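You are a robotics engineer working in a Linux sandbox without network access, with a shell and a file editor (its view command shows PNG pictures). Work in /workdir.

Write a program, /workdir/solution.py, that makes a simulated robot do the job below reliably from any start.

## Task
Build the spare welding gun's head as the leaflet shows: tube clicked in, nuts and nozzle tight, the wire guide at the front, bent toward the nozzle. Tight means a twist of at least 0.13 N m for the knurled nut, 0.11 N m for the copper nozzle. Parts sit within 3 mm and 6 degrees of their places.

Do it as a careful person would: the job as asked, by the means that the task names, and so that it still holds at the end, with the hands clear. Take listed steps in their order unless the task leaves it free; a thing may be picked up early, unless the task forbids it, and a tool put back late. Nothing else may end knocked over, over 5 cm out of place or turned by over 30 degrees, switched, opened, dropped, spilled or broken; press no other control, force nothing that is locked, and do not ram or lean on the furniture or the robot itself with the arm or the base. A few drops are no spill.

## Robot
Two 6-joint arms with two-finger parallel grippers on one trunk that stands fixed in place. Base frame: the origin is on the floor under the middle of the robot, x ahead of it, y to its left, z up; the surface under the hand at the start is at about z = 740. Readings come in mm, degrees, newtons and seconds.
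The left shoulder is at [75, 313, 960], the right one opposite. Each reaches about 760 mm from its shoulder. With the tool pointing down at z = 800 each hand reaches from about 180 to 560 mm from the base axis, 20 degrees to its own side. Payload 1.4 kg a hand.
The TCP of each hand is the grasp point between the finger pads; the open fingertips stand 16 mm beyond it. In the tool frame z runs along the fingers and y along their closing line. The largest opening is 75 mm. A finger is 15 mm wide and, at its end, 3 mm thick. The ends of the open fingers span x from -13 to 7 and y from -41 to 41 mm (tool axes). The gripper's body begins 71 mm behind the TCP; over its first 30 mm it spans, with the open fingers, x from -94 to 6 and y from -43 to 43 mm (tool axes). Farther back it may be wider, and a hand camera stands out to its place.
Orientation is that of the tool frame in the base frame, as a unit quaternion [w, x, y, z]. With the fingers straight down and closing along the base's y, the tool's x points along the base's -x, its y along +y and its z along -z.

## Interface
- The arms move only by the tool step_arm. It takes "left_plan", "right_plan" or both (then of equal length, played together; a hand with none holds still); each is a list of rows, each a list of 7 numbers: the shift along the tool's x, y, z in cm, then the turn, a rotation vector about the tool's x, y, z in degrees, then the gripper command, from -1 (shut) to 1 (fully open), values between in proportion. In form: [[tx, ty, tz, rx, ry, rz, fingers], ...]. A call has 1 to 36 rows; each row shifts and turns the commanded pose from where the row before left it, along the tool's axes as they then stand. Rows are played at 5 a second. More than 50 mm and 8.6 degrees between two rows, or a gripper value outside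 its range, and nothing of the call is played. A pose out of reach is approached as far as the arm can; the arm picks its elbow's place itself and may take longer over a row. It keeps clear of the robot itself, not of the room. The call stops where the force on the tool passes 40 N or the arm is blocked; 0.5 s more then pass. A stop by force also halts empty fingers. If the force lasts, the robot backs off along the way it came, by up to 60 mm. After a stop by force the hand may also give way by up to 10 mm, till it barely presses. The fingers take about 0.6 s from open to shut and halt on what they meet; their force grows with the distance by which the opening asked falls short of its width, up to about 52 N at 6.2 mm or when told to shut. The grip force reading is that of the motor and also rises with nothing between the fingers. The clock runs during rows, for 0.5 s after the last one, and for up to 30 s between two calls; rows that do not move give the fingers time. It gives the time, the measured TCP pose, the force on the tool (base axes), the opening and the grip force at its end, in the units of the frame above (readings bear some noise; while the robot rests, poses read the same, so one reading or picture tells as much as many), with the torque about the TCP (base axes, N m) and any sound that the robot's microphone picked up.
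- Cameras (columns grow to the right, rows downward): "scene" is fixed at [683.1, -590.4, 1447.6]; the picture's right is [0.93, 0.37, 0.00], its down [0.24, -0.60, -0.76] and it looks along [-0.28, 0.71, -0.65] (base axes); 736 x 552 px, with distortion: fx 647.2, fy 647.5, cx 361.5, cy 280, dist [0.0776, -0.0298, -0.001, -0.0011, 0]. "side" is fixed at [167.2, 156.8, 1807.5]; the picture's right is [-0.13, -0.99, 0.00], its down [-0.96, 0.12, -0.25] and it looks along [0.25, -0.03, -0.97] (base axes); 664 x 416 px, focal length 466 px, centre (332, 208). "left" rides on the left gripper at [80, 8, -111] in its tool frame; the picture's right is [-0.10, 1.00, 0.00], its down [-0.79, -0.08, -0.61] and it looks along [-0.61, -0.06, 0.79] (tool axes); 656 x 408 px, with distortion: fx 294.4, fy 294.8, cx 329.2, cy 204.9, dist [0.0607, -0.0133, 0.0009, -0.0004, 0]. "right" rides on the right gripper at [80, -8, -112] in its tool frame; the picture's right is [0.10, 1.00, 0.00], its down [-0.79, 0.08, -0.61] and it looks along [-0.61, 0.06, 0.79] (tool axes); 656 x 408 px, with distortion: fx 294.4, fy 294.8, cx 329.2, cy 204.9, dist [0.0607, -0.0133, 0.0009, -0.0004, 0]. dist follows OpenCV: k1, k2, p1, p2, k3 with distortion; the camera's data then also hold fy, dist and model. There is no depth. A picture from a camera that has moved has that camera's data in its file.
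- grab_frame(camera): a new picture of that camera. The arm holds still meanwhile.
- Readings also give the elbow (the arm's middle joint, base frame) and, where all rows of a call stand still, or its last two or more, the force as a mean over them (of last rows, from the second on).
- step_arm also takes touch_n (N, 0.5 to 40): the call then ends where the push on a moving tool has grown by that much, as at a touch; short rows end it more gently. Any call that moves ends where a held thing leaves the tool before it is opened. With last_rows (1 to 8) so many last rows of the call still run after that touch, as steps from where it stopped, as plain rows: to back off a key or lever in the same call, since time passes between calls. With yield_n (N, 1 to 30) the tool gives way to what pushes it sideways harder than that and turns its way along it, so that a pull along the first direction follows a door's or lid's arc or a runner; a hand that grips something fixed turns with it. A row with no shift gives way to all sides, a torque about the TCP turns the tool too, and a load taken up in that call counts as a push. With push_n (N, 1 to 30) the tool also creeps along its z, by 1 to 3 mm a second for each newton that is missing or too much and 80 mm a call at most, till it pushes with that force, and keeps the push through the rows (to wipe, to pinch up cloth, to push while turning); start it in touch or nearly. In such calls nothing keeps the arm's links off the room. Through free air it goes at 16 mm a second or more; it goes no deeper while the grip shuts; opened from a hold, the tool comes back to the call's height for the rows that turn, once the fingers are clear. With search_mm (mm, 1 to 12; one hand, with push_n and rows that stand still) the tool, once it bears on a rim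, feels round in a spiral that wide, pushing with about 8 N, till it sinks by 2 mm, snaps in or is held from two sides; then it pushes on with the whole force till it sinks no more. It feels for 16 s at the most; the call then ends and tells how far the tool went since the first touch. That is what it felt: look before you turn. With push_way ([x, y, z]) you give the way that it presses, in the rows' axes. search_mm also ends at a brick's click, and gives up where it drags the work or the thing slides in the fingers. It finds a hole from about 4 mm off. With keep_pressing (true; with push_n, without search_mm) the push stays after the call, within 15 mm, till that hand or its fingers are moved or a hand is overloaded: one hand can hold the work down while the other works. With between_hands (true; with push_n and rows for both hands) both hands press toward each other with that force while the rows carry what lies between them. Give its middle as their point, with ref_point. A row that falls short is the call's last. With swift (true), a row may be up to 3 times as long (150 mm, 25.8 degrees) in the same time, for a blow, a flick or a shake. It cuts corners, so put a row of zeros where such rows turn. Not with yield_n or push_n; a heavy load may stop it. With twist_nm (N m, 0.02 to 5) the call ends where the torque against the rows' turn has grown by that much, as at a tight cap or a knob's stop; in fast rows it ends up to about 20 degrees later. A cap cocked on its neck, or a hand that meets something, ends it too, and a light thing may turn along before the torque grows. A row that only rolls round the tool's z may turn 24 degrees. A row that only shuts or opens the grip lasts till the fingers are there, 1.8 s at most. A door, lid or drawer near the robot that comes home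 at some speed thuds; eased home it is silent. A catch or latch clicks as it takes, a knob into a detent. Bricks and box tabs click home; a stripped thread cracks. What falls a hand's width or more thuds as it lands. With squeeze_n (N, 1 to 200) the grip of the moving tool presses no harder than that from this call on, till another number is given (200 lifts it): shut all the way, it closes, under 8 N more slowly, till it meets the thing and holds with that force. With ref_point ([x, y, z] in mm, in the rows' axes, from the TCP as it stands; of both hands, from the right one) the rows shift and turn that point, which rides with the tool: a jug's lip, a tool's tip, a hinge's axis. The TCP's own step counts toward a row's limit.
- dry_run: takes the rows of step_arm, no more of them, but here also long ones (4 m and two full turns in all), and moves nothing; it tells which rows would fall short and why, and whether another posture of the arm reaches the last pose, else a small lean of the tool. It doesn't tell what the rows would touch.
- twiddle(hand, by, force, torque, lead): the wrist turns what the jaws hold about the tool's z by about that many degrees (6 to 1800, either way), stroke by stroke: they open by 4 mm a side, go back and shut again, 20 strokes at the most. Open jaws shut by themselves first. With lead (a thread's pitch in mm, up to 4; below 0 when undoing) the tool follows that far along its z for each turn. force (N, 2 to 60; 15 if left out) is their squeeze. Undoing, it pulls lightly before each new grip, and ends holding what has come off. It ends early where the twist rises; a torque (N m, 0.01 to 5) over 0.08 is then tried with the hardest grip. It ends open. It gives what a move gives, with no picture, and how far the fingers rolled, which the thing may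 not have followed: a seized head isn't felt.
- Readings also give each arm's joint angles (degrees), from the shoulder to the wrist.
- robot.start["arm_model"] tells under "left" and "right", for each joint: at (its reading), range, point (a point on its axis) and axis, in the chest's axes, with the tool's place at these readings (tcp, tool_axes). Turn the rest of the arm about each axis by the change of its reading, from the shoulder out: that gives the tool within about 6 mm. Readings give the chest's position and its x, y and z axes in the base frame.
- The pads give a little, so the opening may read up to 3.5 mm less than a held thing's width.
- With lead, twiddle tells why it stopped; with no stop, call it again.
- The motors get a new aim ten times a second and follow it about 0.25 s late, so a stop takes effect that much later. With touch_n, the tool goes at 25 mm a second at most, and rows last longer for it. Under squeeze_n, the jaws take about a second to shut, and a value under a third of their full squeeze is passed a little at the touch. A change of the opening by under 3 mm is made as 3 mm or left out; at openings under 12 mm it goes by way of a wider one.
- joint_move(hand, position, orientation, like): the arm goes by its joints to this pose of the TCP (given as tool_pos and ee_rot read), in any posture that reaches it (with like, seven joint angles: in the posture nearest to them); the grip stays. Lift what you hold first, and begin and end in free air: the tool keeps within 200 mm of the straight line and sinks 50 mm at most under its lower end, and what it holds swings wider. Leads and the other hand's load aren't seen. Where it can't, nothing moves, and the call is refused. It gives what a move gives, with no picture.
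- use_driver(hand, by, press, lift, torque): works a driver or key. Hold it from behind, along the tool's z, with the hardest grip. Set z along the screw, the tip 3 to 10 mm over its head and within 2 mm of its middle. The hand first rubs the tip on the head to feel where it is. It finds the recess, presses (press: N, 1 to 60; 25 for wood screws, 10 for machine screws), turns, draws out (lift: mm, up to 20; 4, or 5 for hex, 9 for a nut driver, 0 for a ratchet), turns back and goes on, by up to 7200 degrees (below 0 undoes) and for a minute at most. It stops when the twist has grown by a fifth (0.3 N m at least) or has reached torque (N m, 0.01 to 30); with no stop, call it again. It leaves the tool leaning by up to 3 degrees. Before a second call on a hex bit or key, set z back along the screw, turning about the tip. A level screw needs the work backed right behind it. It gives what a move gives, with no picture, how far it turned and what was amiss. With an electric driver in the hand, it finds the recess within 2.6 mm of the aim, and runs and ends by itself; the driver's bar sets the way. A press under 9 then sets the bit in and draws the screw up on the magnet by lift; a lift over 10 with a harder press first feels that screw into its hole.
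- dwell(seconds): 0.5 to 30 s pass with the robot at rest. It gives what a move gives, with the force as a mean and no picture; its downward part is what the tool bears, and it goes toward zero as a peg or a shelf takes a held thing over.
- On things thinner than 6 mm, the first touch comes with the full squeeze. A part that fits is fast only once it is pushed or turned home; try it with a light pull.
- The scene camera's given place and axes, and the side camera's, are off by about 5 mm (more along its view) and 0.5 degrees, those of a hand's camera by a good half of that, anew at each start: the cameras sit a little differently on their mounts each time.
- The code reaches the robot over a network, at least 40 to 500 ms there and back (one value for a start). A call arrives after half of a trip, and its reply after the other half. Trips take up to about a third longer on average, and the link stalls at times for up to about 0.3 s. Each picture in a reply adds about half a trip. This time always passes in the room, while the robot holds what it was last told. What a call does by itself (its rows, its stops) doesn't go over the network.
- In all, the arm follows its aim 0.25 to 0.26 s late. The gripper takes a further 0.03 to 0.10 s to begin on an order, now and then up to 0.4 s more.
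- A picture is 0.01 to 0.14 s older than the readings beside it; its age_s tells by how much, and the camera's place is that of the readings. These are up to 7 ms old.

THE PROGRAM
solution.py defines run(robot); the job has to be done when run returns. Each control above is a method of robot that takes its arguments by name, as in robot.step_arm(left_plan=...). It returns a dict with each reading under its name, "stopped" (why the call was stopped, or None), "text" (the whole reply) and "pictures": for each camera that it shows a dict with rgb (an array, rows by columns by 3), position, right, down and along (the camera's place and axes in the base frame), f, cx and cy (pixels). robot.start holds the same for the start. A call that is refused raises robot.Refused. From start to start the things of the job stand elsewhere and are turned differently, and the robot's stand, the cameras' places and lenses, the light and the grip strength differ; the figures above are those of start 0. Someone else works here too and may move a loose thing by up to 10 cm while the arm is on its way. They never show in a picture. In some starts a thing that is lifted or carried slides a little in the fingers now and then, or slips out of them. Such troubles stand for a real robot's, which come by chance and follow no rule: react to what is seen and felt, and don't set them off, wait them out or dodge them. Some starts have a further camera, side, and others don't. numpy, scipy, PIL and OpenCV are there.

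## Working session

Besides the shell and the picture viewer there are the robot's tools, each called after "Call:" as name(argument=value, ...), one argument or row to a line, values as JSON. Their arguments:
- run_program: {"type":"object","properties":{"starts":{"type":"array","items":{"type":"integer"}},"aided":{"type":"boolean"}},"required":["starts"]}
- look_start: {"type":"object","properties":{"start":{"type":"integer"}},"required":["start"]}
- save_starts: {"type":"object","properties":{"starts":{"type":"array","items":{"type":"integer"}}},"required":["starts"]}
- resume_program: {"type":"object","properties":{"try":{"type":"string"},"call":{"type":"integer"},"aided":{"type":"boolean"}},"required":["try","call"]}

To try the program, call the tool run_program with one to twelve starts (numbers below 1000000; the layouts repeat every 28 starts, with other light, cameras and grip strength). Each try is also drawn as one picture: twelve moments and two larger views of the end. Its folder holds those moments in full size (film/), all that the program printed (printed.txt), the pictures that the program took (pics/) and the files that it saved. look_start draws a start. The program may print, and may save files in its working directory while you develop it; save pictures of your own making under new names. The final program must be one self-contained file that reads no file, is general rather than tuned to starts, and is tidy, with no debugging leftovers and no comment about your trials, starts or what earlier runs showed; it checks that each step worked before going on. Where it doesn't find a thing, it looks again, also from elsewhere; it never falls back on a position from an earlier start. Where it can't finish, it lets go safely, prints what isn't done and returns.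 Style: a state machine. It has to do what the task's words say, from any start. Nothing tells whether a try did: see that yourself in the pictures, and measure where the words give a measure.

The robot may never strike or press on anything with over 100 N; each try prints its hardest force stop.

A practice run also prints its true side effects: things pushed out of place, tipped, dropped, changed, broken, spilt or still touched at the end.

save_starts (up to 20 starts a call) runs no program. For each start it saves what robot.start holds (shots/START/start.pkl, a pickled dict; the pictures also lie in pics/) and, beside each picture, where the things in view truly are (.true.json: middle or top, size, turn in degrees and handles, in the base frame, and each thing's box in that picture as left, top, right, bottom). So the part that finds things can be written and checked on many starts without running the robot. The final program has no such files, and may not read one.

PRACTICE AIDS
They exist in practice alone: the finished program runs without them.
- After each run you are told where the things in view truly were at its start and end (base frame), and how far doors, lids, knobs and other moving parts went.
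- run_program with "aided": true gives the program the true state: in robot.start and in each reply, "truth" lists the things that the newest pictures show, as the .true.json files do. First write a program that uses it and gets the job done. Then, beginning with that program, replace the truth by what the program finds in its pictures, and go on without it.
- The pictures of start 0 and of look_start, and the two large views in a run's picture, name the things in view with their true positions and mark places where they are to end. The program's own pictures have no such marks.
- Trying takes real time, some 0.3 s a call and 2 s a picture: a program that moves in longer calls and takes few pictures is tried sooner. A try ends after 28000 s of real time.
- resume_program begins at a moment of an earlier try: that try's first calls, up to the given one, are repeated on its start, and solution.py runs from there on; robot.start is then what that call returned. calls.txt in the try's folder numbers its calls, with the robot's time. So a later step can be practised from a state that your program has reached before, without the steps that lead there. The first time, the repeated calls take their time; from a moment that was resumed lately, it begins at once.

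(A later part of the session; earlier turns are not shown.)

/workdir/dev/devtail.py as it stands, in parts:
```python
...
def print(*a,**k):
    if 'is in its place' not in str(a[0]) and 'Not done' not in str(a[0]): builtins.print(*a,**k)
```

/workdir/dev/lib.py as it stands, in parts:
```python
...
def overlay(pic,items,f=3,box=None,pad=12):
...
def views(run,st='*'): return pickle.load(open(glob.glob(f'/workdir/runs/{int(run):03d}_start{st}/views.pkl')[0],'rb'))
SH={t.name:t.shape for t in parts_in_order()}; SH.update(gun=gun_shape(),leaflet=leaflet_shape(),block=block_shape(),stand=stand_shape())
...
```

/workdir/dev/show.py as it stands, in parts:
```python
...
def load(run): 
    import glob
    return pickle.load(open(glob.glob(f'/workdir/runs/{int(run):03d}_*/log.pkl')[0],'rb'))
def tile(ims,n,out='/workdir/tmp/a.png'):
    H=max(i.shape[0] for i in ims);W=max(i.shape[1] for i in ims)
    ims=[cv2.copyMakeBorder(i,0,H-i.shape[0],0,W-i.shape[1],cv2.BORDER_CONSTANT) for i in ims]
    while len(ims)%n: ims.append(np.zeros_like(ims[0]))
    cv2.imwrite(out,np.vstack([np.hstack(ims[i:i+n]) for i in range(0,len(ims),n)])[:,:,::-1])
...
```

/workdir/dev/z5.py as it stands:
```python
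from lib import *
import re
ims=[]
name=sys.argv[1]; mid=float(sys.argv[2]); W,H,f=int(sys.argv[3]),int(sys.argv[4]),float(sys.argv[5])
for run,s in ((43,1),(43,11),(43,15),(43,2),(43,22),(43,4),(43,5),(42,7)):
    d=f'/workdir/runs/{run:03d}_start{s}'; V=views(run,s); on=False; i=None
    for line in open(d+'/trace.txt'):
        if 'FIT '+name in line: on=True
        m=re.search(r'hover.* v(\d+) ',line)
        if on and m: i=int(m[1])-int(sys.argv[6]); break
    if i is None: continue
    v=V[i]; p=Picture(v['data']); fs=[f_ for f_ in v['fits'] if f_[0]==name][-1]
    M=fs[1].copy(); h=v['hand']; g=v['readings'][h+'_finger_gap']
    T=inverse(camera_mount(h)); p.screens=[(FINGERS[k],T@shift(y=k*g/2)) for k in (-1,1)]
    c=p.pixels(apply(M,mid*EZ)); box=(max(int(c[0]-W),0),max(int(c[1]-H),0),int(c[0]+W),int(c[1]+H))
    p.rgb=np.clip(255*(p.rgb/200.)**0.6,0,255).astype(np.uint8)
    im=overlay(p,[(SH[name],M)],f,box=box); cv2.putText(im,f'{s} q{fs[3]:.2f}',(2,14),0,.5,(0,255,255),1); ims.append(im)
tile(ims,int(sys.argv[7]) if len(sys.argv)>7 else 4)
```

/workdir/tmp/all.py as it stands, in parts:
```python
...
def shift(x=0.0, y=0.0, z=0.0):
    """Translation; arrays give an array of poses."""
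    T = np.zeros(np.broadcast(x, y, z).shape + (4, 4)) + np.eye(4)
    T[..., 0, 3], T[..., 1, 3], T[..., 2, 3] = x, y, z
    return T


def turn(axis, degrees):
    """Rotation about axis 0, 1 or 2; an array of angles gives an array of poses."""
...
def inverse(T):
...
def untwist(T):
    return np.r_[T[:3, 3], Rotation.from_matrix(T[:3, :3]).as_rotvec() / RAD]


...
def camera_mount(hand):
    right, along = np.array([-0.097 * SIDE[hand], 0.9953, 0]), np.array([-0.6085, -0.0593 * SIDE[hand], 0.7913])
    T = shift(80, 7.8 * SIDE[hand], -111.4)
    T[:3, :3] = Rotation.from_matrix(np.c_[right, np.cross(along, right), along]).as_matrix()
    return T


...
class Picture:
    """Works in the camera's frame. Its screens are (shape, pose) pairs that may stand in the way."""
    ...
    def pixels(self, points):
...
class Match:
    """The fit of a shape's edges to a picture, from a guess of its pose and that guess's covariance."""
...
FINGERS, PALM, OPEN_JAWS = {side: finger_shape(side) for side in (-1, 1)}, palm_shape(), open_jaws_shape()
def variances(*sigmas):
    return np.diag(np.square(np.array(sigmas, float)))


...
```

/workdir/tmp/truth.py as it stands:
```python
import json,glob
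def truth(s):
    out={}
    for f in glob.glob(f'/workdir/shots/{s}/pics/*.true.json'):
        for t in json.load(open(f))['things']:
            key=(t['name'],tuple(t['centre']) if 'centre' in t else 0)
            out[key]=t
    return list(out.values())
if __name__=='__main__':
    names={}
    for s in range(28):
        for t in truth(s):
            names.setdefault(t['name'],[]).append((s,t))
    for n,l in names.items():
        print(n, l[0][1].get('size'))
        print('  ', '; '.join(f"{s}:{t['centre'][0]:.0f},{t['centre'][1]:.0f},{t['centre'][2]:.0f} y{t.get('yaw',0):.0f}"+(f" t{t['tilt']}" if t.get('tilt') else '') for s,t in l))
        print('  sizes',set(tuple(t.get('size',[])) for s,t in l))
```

View /workdir/tmp/a.png

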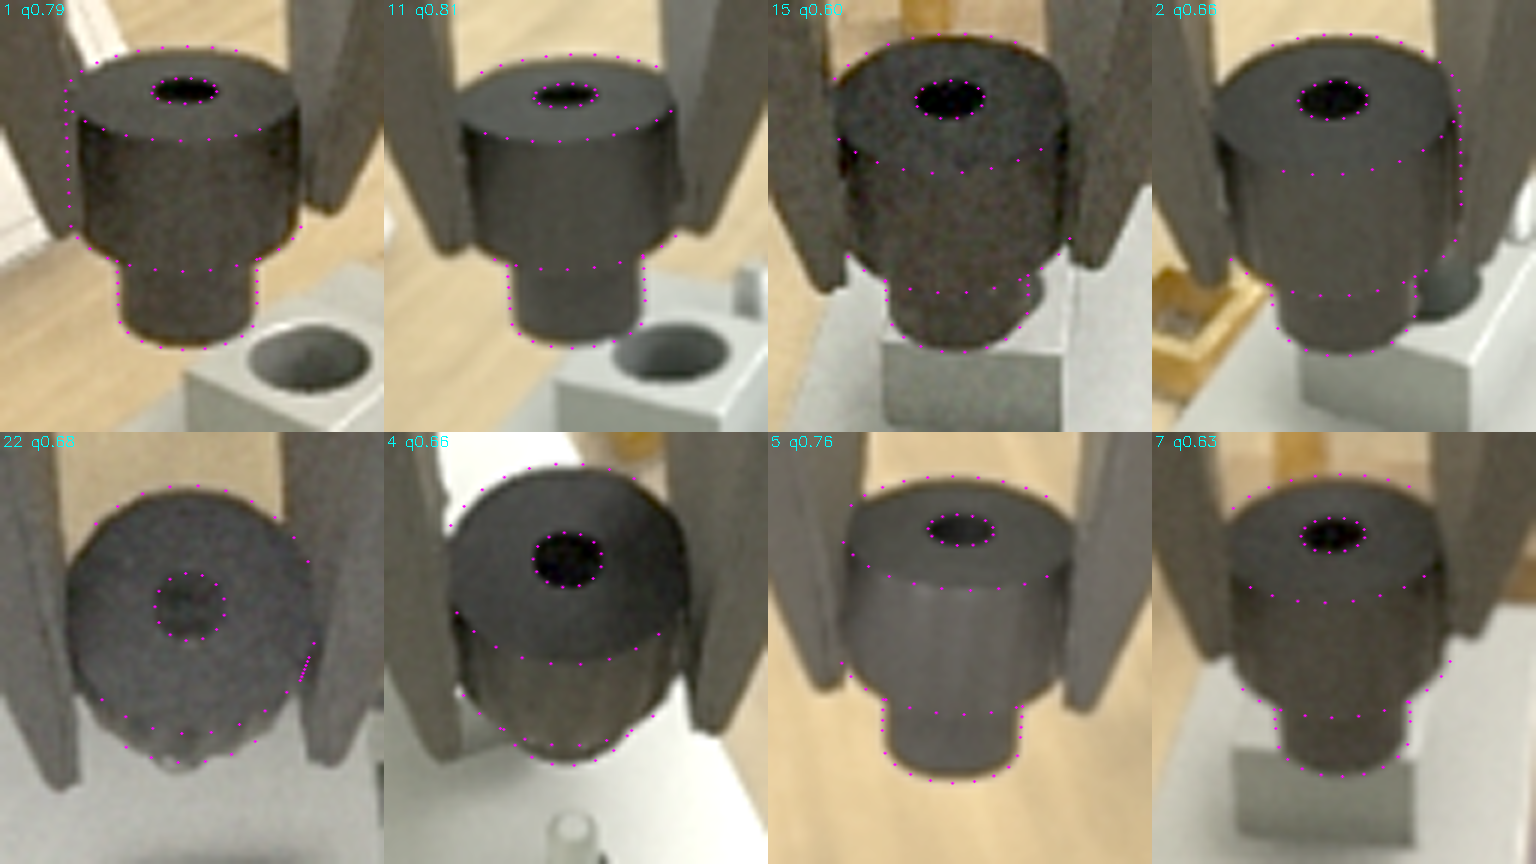

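```bash
cd /workdir; awk '/checkpoint 8 /,/TROUBLE/' runs/043_start11/trace.txt | cut -c1-200 | head -60; python -c "
import sys; sys.path.insert(0,'tmp')
from truth import truth
print([t for t in truth(11) if t['name']=='scale tube'])"
```

```text
== checkpoint 8 call 281 t=395.3 real=650
[281] t=395 NEXT_PART guide arm
[281] t=395 PLAN guide arm
  left width 17.7 open 36 skew 0.0 tilt 32->32 tcp [-0.0 -39.1 19.2] FIT at [148.4 -36.2 -0.1] lean 0
[281] t=395 APPROACH guide arm
   v81 gun q0.79 c0.83 n103; knur FAIL q0.67 c0.88 n12; guid q0.83 c0.95 n133; wire q0.84 c0.78 n78
[284] t=406 TAKE guide arm
  [287] glance tool-in-goal [0.5 2.5 -19.4 -0.3 0.3 -0.0] goal moved [0.0 -0.0 -0.0] v82 gun q0.80 c0.76 n84; guid q0.81 c0.93 n133
  [289] glance tool-in-goal [-1.5 -0.2 -18.5 -0.0 -0.3 -0.1] goal moved [0.0 -0.0 -0.0] v83 gun q0.80 c0.77 n78; guid q0.83 c0.93 n148
[295] t=415 FIT guide arm
  [299] hover  off [-4.6 3.2 6.1] rot [0.1 0.1 0.6] lead [5.5 -2.9 0.6] F [0.5 0.0 0.1] v85 guid q0.86 c0.61 n69 [537.0, 73.0, 956.0] yaw -89.0 tilt 0 z [949.0, 962.0]
  [301] hover  off [-2.0 0.4 -1.4] rot [-0.5 0.4 0.3] lead [6.6 -2.3 6.3] F [3.4 -2.0 0.8] v86 guid q0.86 c0.61 n69 [534.0, 70.0, 948.0] yaw -90.0 tilt 1 z [942.0, 955.0]
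  [303] hover  off [0.2 0.8 2.3] rot [-0.1 0.0 0.2] lead [6.0 -3.5 6.5] F [-1.2 0.9 -1.9] v87 guid q0.86 c0.62 n69 [534.0, 68.0, 952.0] yaw -90.0 tilt 0 z [946.0, 958.0]
  [304] land   off [-0.5 -0.3 -6.4] rot [-0.3 0.1 0.3] lead [6.2 -2.3 7.7] F [1.8 -1.1 0.1] 
  [304] lower  off [-0.5 -0.3 0.0] rot [-0.3 0.1 0.3] lead [6.2 -2.3 7.7] F [1.8 -1.1 0.1] 
  [305] lower  off [0.5 -0.2 0.9] rot [-0.1 -0.1 0.2] lead [5.4 -2.4 5.5] F [1.5 -0.8 -0.7] 
  [306] lower  off [0.3 -0.5 0.9] rot [-0.1 -0.1 0.3] lead [5.5 -2.0 5.5] F [1.7 -1.2 -0.6] 
  [307] lower  off [0.9 0.4 3.6] rot [0.0 -0.4 -0.0] lead [5.3 -2.9 2.9] F [0.0 -1.6 1.0] 
  [308] lower  off [-0.4 -0.4 2.2] rot [-0.1 -0.3 0.1] lead [6.5 -2.2 4.2] F [4.8 -2.0 1.1] 
  [311] hover  off [1.2 0.8 8.6] rot [0.2 -0.2 0.5] lead [6.3 -2.8 2.2] F [2.4 -0.8 0.9] v88 guid q0.86 c0.63 n57 [533.0, 67.0, 905.0] yaw -91.0 tilt 1 z [899.0, 911.0]
  [313] hover  off [0.8 -1.2 4.4] rot [-0.0 0.2 0.0] lead [4.8 -1.8 3.3] F [1.8 -0.1 0.0] v89 guid q0.85 c0.58 n57 [532.0, 67.0, 901.0] yaw -91.0 tilt 0 z [895.0, 907.0]
  [315] hover  off [1.1 -0.5 5.5] rot [-0.1 0.2 0.1] lead [4.6 -1.5 1.9] F [-0.6 0.0 -0.6] v90 guid q0.87 c0.62 n57 [533.0, 67.0, 902.0] yaw -91.0 tilt 0 z [896.0, 908.0]
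  [317] hover  off [0.9 -0.4 2.2] rot [-0.4 0.1 -0.2] lead [4.1 -1.3 3.7] F [1.8 -1.1 -0.4] v91 guid q0.86 c0.66 n57 [533.0, 67.0, 899.0] yaw -91.0 tilt 0 z [893.0, 905.0]
  [318] land   off [1.9 2.1 0.4] rot [0.6 -0.4 -0.2] lead [2.6 -3.4 -0.9] F [1.5 -1.7 0.9] 
  [320] hover  off [-0.2 -0.9 2.2] rot [-0.1 0.2 -0.2] lead [5.4 -0.9 3.9] F [-0.7 -0.2 -1.1] v92 guid q0.87 c0.63 n55 [532.0, 68.0, 899.0] yaw -91.0 tilt 0 z [893.0, 905.0]
  [322] hover  off [0.5 0.4 5.2] rot [0.4 0.0 -0.1] lead [4.5 -1.3 2.4] F [1.7 -0.7 -0.6] v93 guid q0.86 c0.62 n55 [534.0, 68.0, 902.0] yaw -91.0 tilt 1 z [895.0, 908.0]
  [323] land   off [1.5 2.6 0.8] rot [0.9 -0.3 -0.1] lead [3.6 -3.5 -2.9] F [2.2 -0.5 1.7] 
  [325] hover  off [0.8 1.1 6.5] rot [0.4 0.0 -0.3] lead [5.0 -1.8 1.4] F [0.9 0.0 -0.3] v94 guid q0.86 c0.61 n56 [534.0, 67.0, 903.0] yaw -91.0 tilt 1 z [897.0, 909.0]
  [327] hover  off [0.5 -0.0 4.7] rot [0.4 -0.0 0.2] lead [5.6 -1.2 1.4] F [1.6 -0.1 -0.3] v95 guid q0.87 c0.63 n55 [533.0, 68.0, 901.0] yaw -91.0 tilt 1 z [895.0, 907.0]
  [328] land   off [1.5 1.5 0.6] rot [0.7 -0.3 0.2] lead [4.9 -2.8 -3.7] F [-0.5 -1.2 0.1] 
  [330] hover  off [0.6 -1.0 4.3] rot [0.2 -0.0 0.1] lead [4.8 -1.0 1.9] F [1.5 -0.2 -0.1] v96 guid q0.86 c0.57 n56 [533.0, 67.0, 901.0] yaw -91.0 tilt 1 z [894.0, 907.0]
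  [332] hover  off [-0.8 1.4 6.2] rot [0.4 -0.2 -0.1] lead [4.5 -1.2 0.3] F [0.6 0.2 0.8] v97 guid q0.86 c0.62 n54 [535.0, 69.0, 902.0] yaw -91.0 tilt 1 z [896.0, 909.0]
  [333] land   off [-0.9 2.5 0.7] rot [0.7 -0.4 -0.1] lead [4.9 -2.8 -5.4] F [-3.5 1.1 1.9] 
  [335] hover  off [-1.7 -0.7 3.9] rot [0.2 0.0 -0.1] lead [5.6 -1.6 2.0] F [2.2 -0.3 -0.1] v98 guid q0.85 c0.59 n53 [533.0, 70.0, 900.0] yaw -91.0 tilt 1 z [894.0, 906.0]
  [337] hover  off [-0.9 -0.3 4.9] rot [0.2 -0.1 0.0] lead [6.2 -1.9 1.6] F [1.1 -0.1 1.1] v99 guid q0.88 c0.63 n55 [533.0, 69.0, 901.0] yaw -91.0 tilt 1 z [895.0, 907.0]
  [339] hover  off [0.9 -1.5 5.3] rot [-0.0 -0.1 -0.2] lead [5.0 -1.2 0.3] F [0.2 0.3 -0.3] v100 guid q0.84 c0.63 n57 [532.0, 67.0, 901.0] yaw -91.0 tilt 1 z [895.0, 908.0]
  [340] land   off [0.4 1.3 1.0] rot [0.6 -0.3 0.0] lead [5.5 -3.9 -5.2] F [0.8 -0.9 2.2] 
  [342] hover  off [2.2 0.8 6.2] rot [-0.3 -0.1 -0.0] lead [5.8 -2.1 -0.7] F [0.4 0.4 -1.1] v101 guid q0.85 c0.61 n57 [534.0, 66.0, 903.0] yaw -91.0 tilt 1 z [896.0, 909.0]
  [344] hover  off [2.1 0.8 3.9] rot [-0.2 -0.0 0.0] lead [4.6 -2.0 -0.1] F [0.3 1.2 -0.4] v102 guid q0.83 c0.60 n57 [534.0, 66.0, 900.0] yaw -91.0 tilt 1 z [894.0, 907.0]
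  [346] hover  off [1.9 1.0 0.8] rot [0.1 -0.2 -0.1] lead [4.6 -2.4 3.0] F [5.1 -3.5 0.9] v103 guid q0.86 c0.62 n57 [535.0, 66.0, 897.0] yaw -91.0 tilt 1 z [891.0, 903.0]
  [348] hover  off [0.2 -0.5 1.1] rot [-0.2 0.2 -0.2] lead [5.2 -0.8 4.7] F [1.6 -0.3 0.2] v104 guid q0.87 c0.64 n55 [533.0, 68.0, 897.0] yaw -91.0 tilt 1 z [891.0, 904.0]
  [349] land   off [2.1 2.0 0.4] rot [0.4 -0.1 -0.1] lead [3.6 -2.6 -0.2] F [1.8 -0.8 1.5] 
  [351] hover  off [-0.7 -1.4 0.8] rot [-0.0 0.1 -0.2] lead [4.3 -1.1 5.2] F [2.2 -2.1 -0.1] v105 guid q0.87 c0.63 n55 [532.0, 69.0, 897.0] yaw -91.0 tilt 1 z [891.0, 903.0]
  [353] hover  off [-1.8 -0.8 5.5] rot [-0.1 0.1 0.1] lead [4.5 -1.1 2.7] F [1.9 -1.4 -0.1] v106 guid q0.86 c0.59 n53 [533.0, 70.0, 902.0] yaw -91.0 tilt 1 z [896.0, 908.0]
  [355] hover  off [-1.7 -0.2 5.9] rot [0.0 -0.0 0.3] lead [4.7 -1.0 1.4] F [0.3 -1.3 -0.9] v107 guid q0.86 c0.61 n53 [533.0, 70.0, 902.0] yaw -91.0 tilt 1 z [896.0, 909.0]
  [356] land   off [-1.6 -0.0 0.3] rot [0.3 -0.1 0.3] lead [4.9 -1.2 -3.8] F [-0.7 0.1 2.2] 
  [358] hover  off [-1.5 0.2 7.5] rot [0.2 -0.1 0.2] lead [5.7 -1.1 0.0] F [0.3 -0.4 -0.1] v108 guid q0.86 c0.62 n53 [534.0, 69.0, 904.0] yaw -91.0 tilt 1 z [898.0, 910.0]
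  [360] hover  off [0.1 0.1 6.2] rot [0.2 -0.1 0.0] lead [5.9 -1.9 -1.5] F [-4.0 2.8 0.0] v109 guid q0.86 c0.62 n55 [533.0, 68.0, 902.0] yaw -91.0 tilt 1 z [896.0, 908.0]
  [362] hover  off [1.0 -0.2 4.7] rot [0.0 0.0 -0.0] lead [5.9 -2.1 -1.1] F [0.6 0.3 0.0] v110 guid q0.85 c0.61 n57 [533.0, 67.0, 901.0] yaw -91.0 tilt 1 z [895.0, 907.0]
  [363] land   off [1.4 2.4 0.8] rot [0.8 -0.3 0.1] lead [5.3 -4.7 -6.7] F [2.0 -0.5 2.3] 
  [365] hover  off [0.6 -0.3 2.8] rot [-0.2 0.3 -0.0] lead [7.3 -1.7 -0.0] F [0.5 0.4 0.2] v111 guid q0.85 c0.59 n57 [533.0, 67.0, 899.0] yaw -91.0 tilt 1 z [893.0, 905.0]
  [367] hover  off [2.1 -0.7 3.4] rot [-0.1 0.2 -0.1] lead [6.9 -1.1 0.6] F [0.8 0.1 0.9] v112 guid q0.85 c0.58 n57 [533.0, 66.0, 900.0] yaw -91.0 tilt 1 z [894.0, 906.0]
  [368] land   off [2.5 1.3 0.6] rot [0.6 0.1 0.1] lead [6.6 -2.6 -4.8] F [0.5 -0.7 2.3] 
  [370] hover  off [2.1 -0.5 1.7] rot [0.0 0.1 -0.3] lead [4.7 -0.2 1.9] F [0.6 -1.2 0.4] v113 guid q0.86 c0.61 n57 [533.0, 66.0, 898.0] yaw -91.0 tilt 1 z [892.0, 904.0]
  [372] hover  off [0.5 1.5 4.4] rot [0.1 -0.1 -0.3] lead [3.7 -0.8 1.0] F [0.9 -0.3 1.1] v114 guid q0.88 c0.61 n55 [535.0, 67.0, 901.0] yaw -91.0 tilt 1 z [894.0, 907.0]
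  [374] hover  off [-2.5 1.3 2.3] rot [-0.1 0.0 -0.2] lead [5.1 -0.9 2.9] F [-0.3 0.5 -0.2] v115 guid q0.82 c0.61 n53 [535.0, 70.0, 899.0] yaw -91.0 tilt 1 z [892.0, 905.0]
  [375] land   off [-2.2 2.0 0.7] rot [0.2 -0.1 -0.2] lead [5.2 -1.0 -2.8] F [2.0 -2.0 4.2] 
  [377] hover  off [-2.6 0.8 0.9] rot [-0.1 -0.0 -0.3] lead [5.2 -2.8 4.3] F [3.8 -1.5 2.0] v116 guid q0.86 c0.61 n53 [534.0, 70.0, 897.0] yaw -91.0 tilt 1 z [891.0, 903.0]
  [379] hover  off [-1.6 -3.0 2.0] rot [-0.6 0.1 -0.3] lead [6.6 -1.4 4.9] F [3.2 -0.8 0.0] v117 guid q0.88 c0.62 n54 [531.0, 69.0, 898.0] yaw -91.0 tilt 1 z [892.0, 905.0]
  [381] hover  off [0.2 -2.8 3.9] rot [-0.4 0.0 -0.2] lead [6.8 -1.3 4.0] F [3.3 -1.8 -0.4] v118 guid q0.88 c0.59 n55 [531.0, 67.0, 900.0] yaw -90.0 tilt 1 z [894.0, 907.0]
[{'name': 'scale tube', 'centre': [533.0, -182.0, 783.0], 'size': [15.0, 15.0, 71.0], 'yaw': -90.0, 'tilt': 0, 'foot_top_z': [748.0, 819.0]}]
```

```bash
cd /workdir/dev; python z5.py "guide arm" 6 60 60 3.2 0
```

```text
(no output)
```

View /workdir/tmp/a.png

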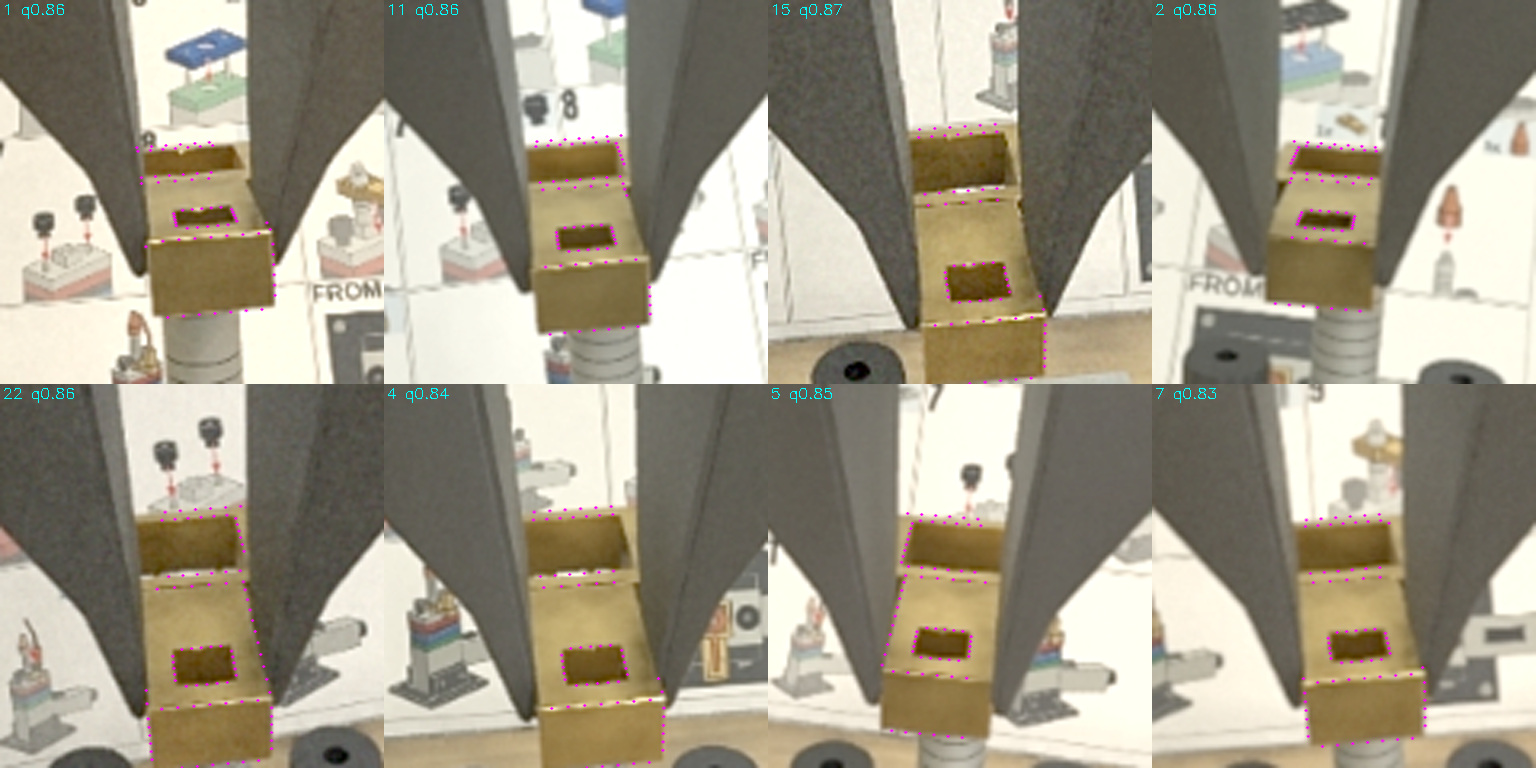

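```bash
cd /workdir/dev; cat > z6.py <<'E'
from lib import *
L=pickle.load(open(f'/workdir/runs/043_start{sys.argv[1]}/log.pkl','rb')); h=int(sys.argv[2]); a,b=int(sys.argv[3]),int(sys.argv[4])
prev=None
for l in L:
    if a<=l['call']<=b and l['name']=='step_arm':
        q=l['q'][h]; nxt=L[l['call']]; c=nxt['cmd'][h] if nxt['name']=='grab_frame' else None
        c=L[l['call']]['cmd'][h]
        if prev is not None: print(l['call'],'dcmd',c-prev[1],'dq',q-prev[0],'lead',c-q)
        prev=q,c
print(q)
E
python z6.py 11 0 303 365
```

```text
305 dcmd [ 0.03 -0.31  3.59 -3.28  0.02  0.03] dq [ 0.07 -0.48  3.46 -3.27 -0.08  0.05] lead [ 0.65 -1.05  0.82 -0.79  0.06  0.1 ]
306 dcmd [ 0.03 -0.09  2.89 -2.81  0.03  0.03] dq [ 0.02 -0.16  3.02 -2.84  0.03  0.14] lead [ 0.65 -0.98  0.69 -0.76  0.05  0.  ]
307 dcmd [ 0.02  0.08  2.61 -2.69  0.02  0.03] dq [-0.09 -0.03  2.26 -2.56 -0.33 -0.29] lead [ 0.77 -0.87  1.04 -0.89  0.4   0.32]
308 dcmd [ 0.01  0.05  0.75 -0.8   0.01  0.01] dq [-0.06 -0.07  1.2  -0.96  0.04  0.08] lead [ 0.83 -0.75  0.59 -0.73  0.37  0.26]
309 dcmd [-0.01 -0.09 -1.21  1.3   0.   -0.  ] dq [ 0.08  0.04 -0.77  0.88  0.06 -0.03] lead [ 0.75 -0.89  0.15 -0.31  0.31  0.29]
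310 dcmd [ 0.04  0.24  1.6  -1.95  0.17 -0.06] dq [-0.07 -0.01  0.95 -1.43  0.1  -0.04] lead [ 0.86 -0.64  0.8  -0.83  0.39  0.26]
312 dcmd [-0.17 -0.12  0.85 -0.69 -0.27 -0.56] dq [ 0.05 -0.05  0.96 -0.76 -0.2  -0.48] lead [ 0.64 -0.71  0.69 -0.76  0.32  0.18]
314 dcmd [-0.15  0.09 -0.05 -0.15 -0.21 -0.12] dq [-0.05  0.03 -0.27  0.14  0.05  0.04] lead [ 0.54 -0.65  0.91 -1.05  0.05  0.01]
316 dcmd [-0.15 -0.24  0.73 -0.73 -0.15 -0.15] dq [-0.1  -0.04  0.76 -0.8  -0.17 -0.19] lead [ 0.49 -0.85  0.88 -0.97  0.07  0.05]
318 dcmd [ 0.   -0.05  1.8  -1.95  0.16  0.03] dq [-0.   -0.37  1.55 -2.24  0.02 -0.03] lead [ 0.49 -0.53  1.13 -0.68  0.21  0.11]
319 dcmd [ 0.06 -0.21 -1.3   1.5   0.04  0.05] dq [-0.08 -0.03 -0.8   1.77 -0.01 -0.08] lead [ 0.63 -0.71  0.63 -0.95  0.27  0.23]
321 dcmd [-0.05  0.05 -0.36  0.24 -0.03  0.12] dq [ 0.07 -0.07 -0.39  0.09  0.08 -0.  ] lead [ 0.52 -0.58  0.66 -0.8   0.16  0.35]
323 dcmd [ 0.01  0.35  1.71 -1.94 -0.11 -0.02] dq [-0.01  0.03  1.3  -2.01 -0.04  0.03] lead [ 0.54 -0.26  1.07 -0.74  0.08  0.3 ]
324 dcmd [ 0.14 -0.09 -2.2   2.3   0.08  0.12] dq [ 0.08  0.1  -1.74  2.27 -0.06 -0.06] lead [ 0.61 -0.45  0.61 -0.71  0.22  0.49]
326 dcmd [ 0.08  0.24 -0.15  0.24 -0.    0.33] dq [ 0.06 -0.14  0.56 -0.27  0.06  0.42] lead [ 0.63 -0.06 -0.1  -0.21  0.17  0.4 ]
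328 dcmd [ 0.01  0.32  1.62 -1.88 -0.18 -0.05] dq [ 0.02  0.16  0.86 -1.42 -0.03  0.09] lead [ 0.62  0.1   0.65 -0.67  0.01  0.25]
329 dcmd [-0.31 -0.41 -1.51  1.85 -0.13 -0.28] dq [-0.22  0.09 -1.31  1.91 -0.19 -0.09] lead [ 0.54 -0.4   0.44 -0.73  0.07  0.06]
331 dcmd [-0.29  0.42 -0.74  0.49 -0.22 -0.22] dq [-0.27 -0.05 -0.18 -0.13 -0.22 -0.26] lead [ 0.52  0.07 -0.12 -0.11  0.08  0.11]
333 dcmd [ 0.09  0.15  2.38 -2.59  0.07  0.15] dq [-0.07 -0.07  1.58 -1.96 -0.08 -0.11] lead [ 0.68  0.29  0.68 -0.74  0.22  0.37]
334 dcmd [ 0.22 -0.6  -1.56  2.19  0.12  0.19] dq [ 0.23 -0.03 -1.04  1.78  0.08 -0.05] lead [ 0.66 -0.28  0.16 -0.33  0.26  0.61]
336 dcmd [ 0.17  0.27 -0.56  0.46  0.02  0.23] dq [ 0.08  0.04 -0.2   0.14 -0.04  0.2 ] lead [ 0.76 -0.05 -0.2  -0.01  0.32  0.63]
338 dcmd [ 0.11  0.07 -0.    0.07  0.01  0.05] dq [ 0.23 -0.04 -0.13  0.27 -0.05  0.25] lead [ 0.64  0.06 -0.07 -0.21  0.38  0.43]
340 dcmd [ 0.02  0.21  2.   -2.26  0.05  0.19] dq [-0.13  0.11  1.11 -1.81  0.14 -0.  ] lead [ 0.79  0.16  0.82 -0.65  0.29  0.62]
341 dcmd [-0.03  0.27 -2.81  2.52  0.01 -0.03] dq [ 0.02  0.59 -2.54  2.57 -0.06 -0.  ] lead [ 0.74 -0.16  0.55 -0.71  0.36  0.59]
343 dcmd [-0.09 -0.29  0.96 -0.89  0.11 -0.13] dq [ 0.02  0.12  0.3  -0.35  0.13  0.12] lead [ 0.63 -0.58  1.21 -1.25  0.34  0.34]
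345 dcmd [-0.08 -0.25  0.48 -0.38  0.04 -0.12] dq [-0.13 -0.49  1.71 -1.76 -0.07 -0.18] lead [ 0.68 -0.34 -0.01  0.13  0.44  0.4 ]
347 dcmd [-0.06 -0.08 -0.42  0.58  0.11 -0.05] dq [-0.04  0.01 -0.32  0.86  0.03 -0.22] lead [ 0.66 -0.44 -0.11 -0.16  0.51  0.57]
349 dcmd [ 0.    0.46  0.57 -0.88 -0.04  0.01] dq [ 0.1   0.17  0.2  -1.    0.13  0.11] lead [ 0.56 -0.14  0.26 -0.04  0.34  0.47]
350 dcmd [-0.13 -0.84  0.02  0.79 -0.05 -0.11] dq [-0.15 -0.64  0.75  0.35 -0.16 -0.05] lead [ 0.58 -0.34 -0.47  0.4   0.45  0.41]
352 dcmd [-0.09  0.09 -0.68  0.59 -0.04  0.08] dq [-0.09  0.13 -1.35  1.39  0.09  0.27] lead [ 0.58 -0.37  0.2  -0.41  0.32  0.22]
354 dcmd [ 0.    0.11  0.08 -0.27 -0.09 -0.06] dq [-0.01 -0.04  0.05 -0.17 -0.06 -0.02] lead [ 0.59 -0.22  0.23 -0.51  0.29  0.18]
356 dcmd [ 0.05  0.26  2.09 -2.4  -0.06 -0.11] dq [ 0.04 -0.18  1.77 -1.94  0.06 -0.02] lead [ 0.6   0.22  0.56 -0.97  0.17  0.09]
357 dcmd [ 0.24 -0.17 -2.22  2.42  0.13  0.2 ] dq [ 0.15  0.09 -1.86  2.05  0.05  0.06] lead [ 0.68 -0.04  0.2  -0.6   0.25  0.23]
359 dcmd [ 0.23  0.28  0.02 -0.12  0.    0.06] dq [ 0.19  0.26 -0.22 -0.    0.06  0.06] lead [ 0.72 -0.01  0.44 -0.71  0.2   0.22]
361 dcmd [ 0.11  0.19 -0.07  0.06  0.03  0.12] dq [ 0.07  0.27 -0.15  0.07 -0.12 -0.12] lead [ 0.76 -0.1   0.53 -0.72  0.35  0.46]
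363 dcmd [-0.01  0.23  1.89 -2.12 -0.12 -0.14] dq [-0.03 -0.12  1.51 -2.22  0.18  0.06] lead [ 0.77  0.26  0.9  -0.62  0.04  0.25]
364 dcmd [ 0.07  0.06 -2.33  2.26  0.05  0.06] dq [ 0.05  0.31 -1.52  2.19  0.04  0.05] lead [ 0.79  0.02  0.1  -0.55  0.05  0.27]
[ 29.09  39.62  69.11  46.12 103.55  24.64]
```

```bash
cd /workdir; awk '/checkpoint 3 /,0' runs/043_start9/trace.txt | cut -c1-200 | head -62; grep -c . runs/043_start9/trace.txt; cat dev/ledge.py | head -40
```

```text
== checkpoint 3 call 120 t=190.4 real=233
[120] t=190 NEXT_PART cover glass
[120] t=190 PLAN cover glass
  right width 40 open 58 skew 0.0 tilt 20->20 tcp [3.6 0.0 21.7] FIT at [-206.9 -182.5 -0.0] lean 0
[120] t=190 APPROACH cover glass
   v35 cove q0.85 c0.79 n110; fron q0.80 c0.96 n152
[122] t=198 TAKE cover glass
  [125] glance tool-in-goal [-1.9 -0.6 -18.6 0.0 -0.0 0.3] goal moved [-0.1 -0.1 -0.0] v36 cove q0.82 c0.80 n110
[131] t=207 FIT cover glass
  [135] hover  off [0.8 -2.0 1.8] rot [-0.1 -1.2 0.1] lead [0.5 2.6 2.8] F [1.1 0.2 -0.6] v38 cove q0.78 c0.80 n92 [496.0, -82.0, 898.0] yaw -90.0 tilt 1 z [892.0, 905.0]
  [137] hover  off [0.3 -0.8 1.8] rot [-0.2 -0.4 -0.2] lead [0.3 3.0 4.2] F [0.2 1.0 -0.8] v39 cove q0.73 c0.80 n92 [497.0, -81.0, 898.0] yaw -90.0 tilt 2 z [891.0, 906.0]
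  [139] land   off [0.3 1.1 -2.3] rot [0.4 0.0 -0.2] lead [0.2 1.5 -1.2] F [-0.4 0.1 1.0] 
  [141] hover  off [0.8 -0.6 -0.1] rot [-0.3 -0.5 -0.2] lead [0.2 2.5 6.3] F [2.1 0.5 -1.1] v40 cove q0.78 c0.80 n92 [497.0, -82.0, 897.0] yaw -90.0 tilt 2 z [889.0, 904.0]
  [143] hover  off [-0.3 0.0 3.3] rot [-0.2 0.1 -0.1] lead [0.7 2.1 5.7] F [2.8 0.9 -0.9] v41 cove q0.77 c0.80 n92 [498.0, -81.0, 900.0] yaw -90.0 tilt 3 z [892.0, 908.0]
  [145] land   off [0.5 1.0 -4.6] rot [0.1 0.1 -0.2] lead [-0.1 1.5 2.4] F [0.4 0.3 -1.5] 
  [146] lower  off [-1.1 -1.0 5.4] rot [3.1 -2.2 -0.1] lead [-4.5 -1.8 0.5] F [1.3 -2.1 1.8] 
  [147] lower  off [-0.7 -0.2 18.7] rot [0.9 1.4 -0.2] lead [0.6 3.3 -12.8] F [-3.1 -1.8 4.5] 
  [148] lower  off [-1.8 0.6 17.3] rot [-4.4 -2.7 0.8] lead [-3.9 7.5 -11.5] F [-3.6 -3.1 3.2] 
  [149] lower  off [0.4 0.4 20.9] rot [5.7 6.3 1.1] lead [4.8 -2.5 -14.6] F [-2.4 0.4 3.2] 
  [150] lower  off [0.5 1.0 20.6] rot [-4.1 6.1 1.3] lead [5.0 7.3 -14.5] F [-9.5 -0.4 2.9] 
  [151] lower  off [-1.6 -0.0 17.4] rot [4.8 -1.9 0.2] lead [-4.6 -2.6 -11.6] F [-1.8 -3.5 4.4] 
  [152] lower  off [-1.9 0.7 17.6] rot [-5.0 -2.0 0.5] lead [-4.1 7.1 -11.8] F [-4.8 -4.1 2.1] 
  [153] lower  off [0.5 0.6 20.9] rot [5.8 6.0 1.2] lead [4.8 -2.7 -14.7] F [-2.4 -1.3 3.1] 
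  [154] lower  off [0.7 1.2 21.1] rot [-3.9 5.9 1.3] lead [4.9 7.2 -15.1] F [-3.5 -1.0 1.8] 
  [155] lower  off [-1.6 -0.0 17.6] rot [4.8 -1.9 0.4] lead [-4.6 -2.6 -11.8] F [-3.4 -4.3 3.0] 
  [156] lower  off [-1.9 0.5 17.1] rot [-5.1 -2.3 0.5] lead [-4.0 7.1 -11.3] F [-10.4 -4.2 2.2] 
  [157] lower  off [0.9 0.5 20.6] rot [5.7 6.3 1.1] lead [4.3 -2.7 -14.4] F [-2.4 -0.6 4.9] 
  [158] lower  off [0.5 1.0 20.5] rot [-3.9 6.2 1.3] lead [4.9 7.3 -14.4] F [-4.3 -1.4 4.1] 
  [159] lower  off [-1.4 -0.1 17.4] rot [5.0 -1.9 0.3] lead [-4.8 -2.5 -11.6] F [-4.0 -4.3 2.1] 
  [160] lower  off [-2.1 0.4 17.2] rot [-4.8 -2.1 0.9] lead [-3.9 7.4 -11.5] F [-10.3 -3.6 1.3] 
  [161] lower  off [0.5 0.6 20.8] rot [5.8 6.0 1.2] lead [4.8 -2.7 -14.6] F [-2.3 0.5 3.0] 
  [162] lower  off [0.9 1.4 20.7] rot [-4.1 6.0 1.4] lead [4.6 6.8 -14.6] F [-8.0 -1.1 3.2] 
  [163] lower  off [-1.6 -0.1 17.1] rot [4.8 -1.8 0.4] lead [-4.7 -2.5 -11.3] F [-2.7 -3.9 2.8] 
  [164] lower  off [-1.9 0.6 17.4] rot [-4.7 -2.2 0.6] lead [-4.0 7.3 -11.7] F [-4.5 -3.9 2.1] 
  [165] lower  off [0.2 0.5 20.6] rot [5.9 5.9 1.1] lead [5.1 -2.6 -14.5] F [-2.5 -1.2 3.2] 
  [166] lower  off [0.8 1.0 20.6] rot [-4.0 6.2 1.4] lead [4.6 7.3 -14.6] F [-9.0 -1.9 3.5] 
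  [167] lower  off [-1.4 -0.2 17.1] rot [5.1 -1.9 0.5] lead [-4.8 -2.3 -11.3] F [-6.5 -3.8 2.5] 
  [168] lower  off [-2.1 0.3 17.2] rot [-4.8 -1.9 0.7] lead [-3.9 7.5 -11.5] F [-5.7 -3.9 1.5] 
  [169] lower  off [0.4 0.2 21.0] rot [6.2 6.4 1.2] lead [4.7 -2.1 -14.8] F [-3.4 -0.8 2.2] 
[170] TROUBLE the cover glass sticks on its way down v41 gun q0.86 c0.88 n83; cove q0.77 c0.80 n92
[170] t=335 RECOVER cover glass
[173] t=339 SET_DOWN cover glass
[179] t=352 PLAN cover glass
  right width 40 open 58 skew 0.0 tilt 20->20 tcp [3.6 0.0 21.7] FIT at [50.0 -150.0 -0.1] lean 0
[179] t=352 APPROACH cover glass
   v43 gun q0.86 c0.96 n106; cove q0.84 c0.78 n110; knur q0.79 c0.93 n65
[181] t=355 TAKE cover glass
  [184] glance tool-in-goal [-3.1 1.2 -20.0 0.3 -0.2 -0.3] goal moved [-0.1 -0.0 -0.0] v44 gun q0.86 c0.95 n96; cove q0.82 c0.78 n110
[189] t=364 FIT cover glass
  [193] hover  off [-1.4 2.3 5.2] rot [0.3 -1.2 0.1] lead [-0.3 -0.1 0.4] F [-0.8 -0.2 0.0] v46 cove q0.79 c0.79 n92 [500.0, -80.0, 902.0] yaw -90.0 tilt 1 z [895.0, 909.0]
  [195] hover  off [-0.2 -0.5 0.4] rot [-0.2 -0.5 -0.1] lead [-0.6 0.6 4.3] F [4.9 0.5 0.0] v47 cove q0.79 c0.79 n92 [497.0, -81.0, 897.0] yaw -90.0 tilt 2 z [889.0, 904.0]
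  [197] hover  off [0.1 0.5 3.6] rot [0.2 -0.2 -0.0] lead [-0.3 0.3 3.6] F [1.5 1.1 0.1] v48 cove q0.75 c0.79 n92 [498.0, -81.0, 900.0] yaw -90.0 tilt 3 z [893.0, 908.0]
  [199] land   off [0.8 0.9 -3.9] rot [0.3 0.1 -0.1] lead [-1.5 -0.4 -0.4] F [-0.1 0.3 0.0] 
  [200] lower  off [-1.4 -1.0 5.6] rot [3.0 -2.2 -0.6] lead [-5.1 -4.1 -1.9] F [4.7 -0.6 4.3] 
  [201] lower  off [-0.9 -0.1 19.0] rot [0.7 1.5 -0.2] lead [-0.4 0.9 -15.1] F [-4.1 -1.3 4.1] 
  [202] lower  off [-1.7 0.6 17.7] rot [-4.8 -2.0 0.7] lead [-5.5 5.5 -13.9] F [-5.2 -3.2 3.7] 
  [203] lower  off [0.8 -0.5 21.8] rot [6.4 6.4 1.2] lead [3.4 -3.9 -17.7] F [-2.2 -0.6 2.7] 
  [204] lower  off [0.6 0.9 21.4] rot [-4.0 6.4 1.4] lead [3.6 5.4 -17.3] F [-4.9 -0.9 3.6] 
  [205] lower  off [-1.6 -0.5 17.3] rot [4.9 -2.1 0.2] lead [-5.5 -4.4 -13.7] F [-0.9 -1.9 3.8] 
  [206] lower  off [-1.9 0.3 17.7] rot [-4.9 -2.0 0.6] lead [-5.3 5.7 -13.9] F [-4.3 -2.6 4.0] 
  [207] lower  off [0.7 -0.2 21.5] rot [5.9 6.5 1.4] lead [3.5 -4.5 -17.4] F [-3.0 -0.6 4.3] 
  [208] lower  off [0.6 1.1 21.5] rot [-4.3 6.2 1.3] lead [3.6 5.1 -17.4] F [-6.1 -1.8 4.9] 
226
def _lower(self,floor,ledge=0):
    rng=np.random.default_rng(int(abs(self.arm.q[0])*1000)); arm=self.arm
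    near=sorted(range(4),key=lambda k:DIAGONALS[k]@(self.move.goal[:2,3]-arm.home[:2]))
    for trial in range(20):
        bias=rng.normal(0,[.6,.6,.3]); sp=rng.normal(0,.5,2)
        off=(3,7)[trial%2]; tilt=(2.5,3.5,4.5)[trial%3]; k=rng.integers(4); c=DIAGONALS[near[k]]
        def st(h,c,off,tilt,yaw=0): return (h,sp+off*c,bias+[-tilt*c[1],tilt*c[0],yaw])
        h0=self.offset[2]
        self.slide(st(h0,c,off,tilt),st(ledge-8,c,off,tilt),pace=3,spin=2)
        rot=untwist(self.part.pose@inverse(self.move.goal))[3:]
        res=[self.offset[2]-ledge]; F=arm.reading('wrist_force')[2]
        for n in range(8):
            if res[-1]<-2.5: break
            c=DIAGONALS[near[(k+n)%4]]
            self.slide(*[st(ledge-7,c,off,t,y) for t,y in ((1.5,0),(2.2,1),(3,-1),(3.8,1),(4.6,-1),(5.4,1))],pace=5,spin=1.2)
            res.append(self.offset[2]-ledge)
        say(f"LEDGE off {off} tilt {tilt} corner {k} h0 {h0-ledge:.1f} rot {f1(rot)} F {F} res {f1(res)}")
        h=ledge+1
        for n in range(5):
            self.slide((h,),pace=5)
            if self.offset[2]>ledge+1.5: break
            h+=max(2,ledge+3-self.offset[2])
        if self.offset[2]>ledge+7.5: self.enter(self.part.rise,7)
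    raise SystemExit
Fitting.lower=_lower
def run(robot):
    job=Job(robot)
    try: drive(job,job.survey)
    except SystemExit: pass
```

```bash
cd /workdir/dev; cat > z7.py <<'E'
from lib import *
V=views(43,9); ims=[]
for i in (36,37,38,39,40,41,45,46,47,48):
    v=V[i]; p=Picture(v['data']); f=[f for f in v['fits'] if f[0]=='cover glass'][-1]; h=v['hand']; g=v['readings'][h+'_finger_gap']
    T=inverse(camera_mount(h)); p.screens=[(FINGERS[k],T@shift(y=k*g/2)) for k in (-1,1)]
    m=Match(p,SH[f[0]],f[1],variances(1,1,1,1,1,1)); cov=np.linalg.inv(m.firmness)*(1+m.samples/20)
    print(i,'in tool',untwist(inverse(T)@f[1]@turn(0,180)),'d',f[7],'sig',np.sqrt(np.diag(cov)))
    if i in(37,41):
        p.rgb=np.clip(255*(p.rgb/200.)**0.7,0,255).astype(np.uint8); c=p.pixels(f[1][:3,3]); box=(int(c[0]-65),int(c[1]-85),int(c[0]+65),int(c[1]+85))
        ims.append(overlay(p,[(SH[f[0]],f[1])],5,box=box))
tile(ims,2)
E
python z7.py
```

```text
36 in tool [ -5.78  -1.16  42.92 -32.02   0.83 176.73] d [-1.74 -0.33 -1.04  0.19 -0.54  0.31] sig [0.31 0.6  0.78 3.25 1.78 0.33]
37 in tool [  -9.37   -1.85   25.13   35.82   -1.3  -176.24] d [ 0.65  0.05 -1.13  0.5  -3.03 -0.15] sig [0.29 0.55 0.74 2.91 1.42 0.34]
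38 in tool [  -9.26   -1.79   24.95   35.58   -1.37 -176.4 ] d [ 0.26  0.15 -0.38  0.54 -1.36  0.06] sig [0.29 0.55 0.75 2.89 1.41 0.35]
39 in tool [  -9.33   -1.84   25.07   35.85   -1.38 -176.25] d [ 0.17  0.06 -0.41  0.45 -0.99 -0.05] sig [0.3  0.56 0.75 2.96 1.47 0.36]
40 in tool [ -9.39  -1.74  25.11 -36.1    1.53 176.26] d [ 0.16  0.16 -0.31  0.53 -0.8   0.15] sig [0.3  0.55 0.74 2.92 1.46 0.34]
41 in tool [  -9.37   -1.93   25.1    36.04   -1.39 -176.11] d [ 0.09 -0.06 -0.2   0.31 -0.52 -0.17] sig [0.29 0.55 0.75 2.92 1.42 0.36]
45 in tool [  -7.62   -1.8    23.48   35.83   -1.61 -175.86] d [-0.45  0.11 -0.47  0.64 -2.78 -0.54] sig [0.28 0.53 0.71 2.81 1.4  0.33]
46 in tool [  -7.83   -1.69   23.73   36.76   -1.53 -175.99] d [ 0.34  0.2  -0.73  0.59 -1.97  0.22] sig [0.27 0.54 0.7  2.87 1.42 0.34]
47 in tool [  -7.7    -1.71   23.58   36.18   -1.86 -176.04] d [ 0.15  0.14 -0.24  0.68 -0.82  0.02] sig [0.28 0.54 0.71 2.87 1.41 0.34]
48 in tool [  -7.68   -1.78   23.59   36.03   -1.76 -175.94] d [ 0.07  0.04 -0.16  0.51 -0.44 -0.09] sig [0.29 0.55 0.71 2.89 1.43 0.35]
```

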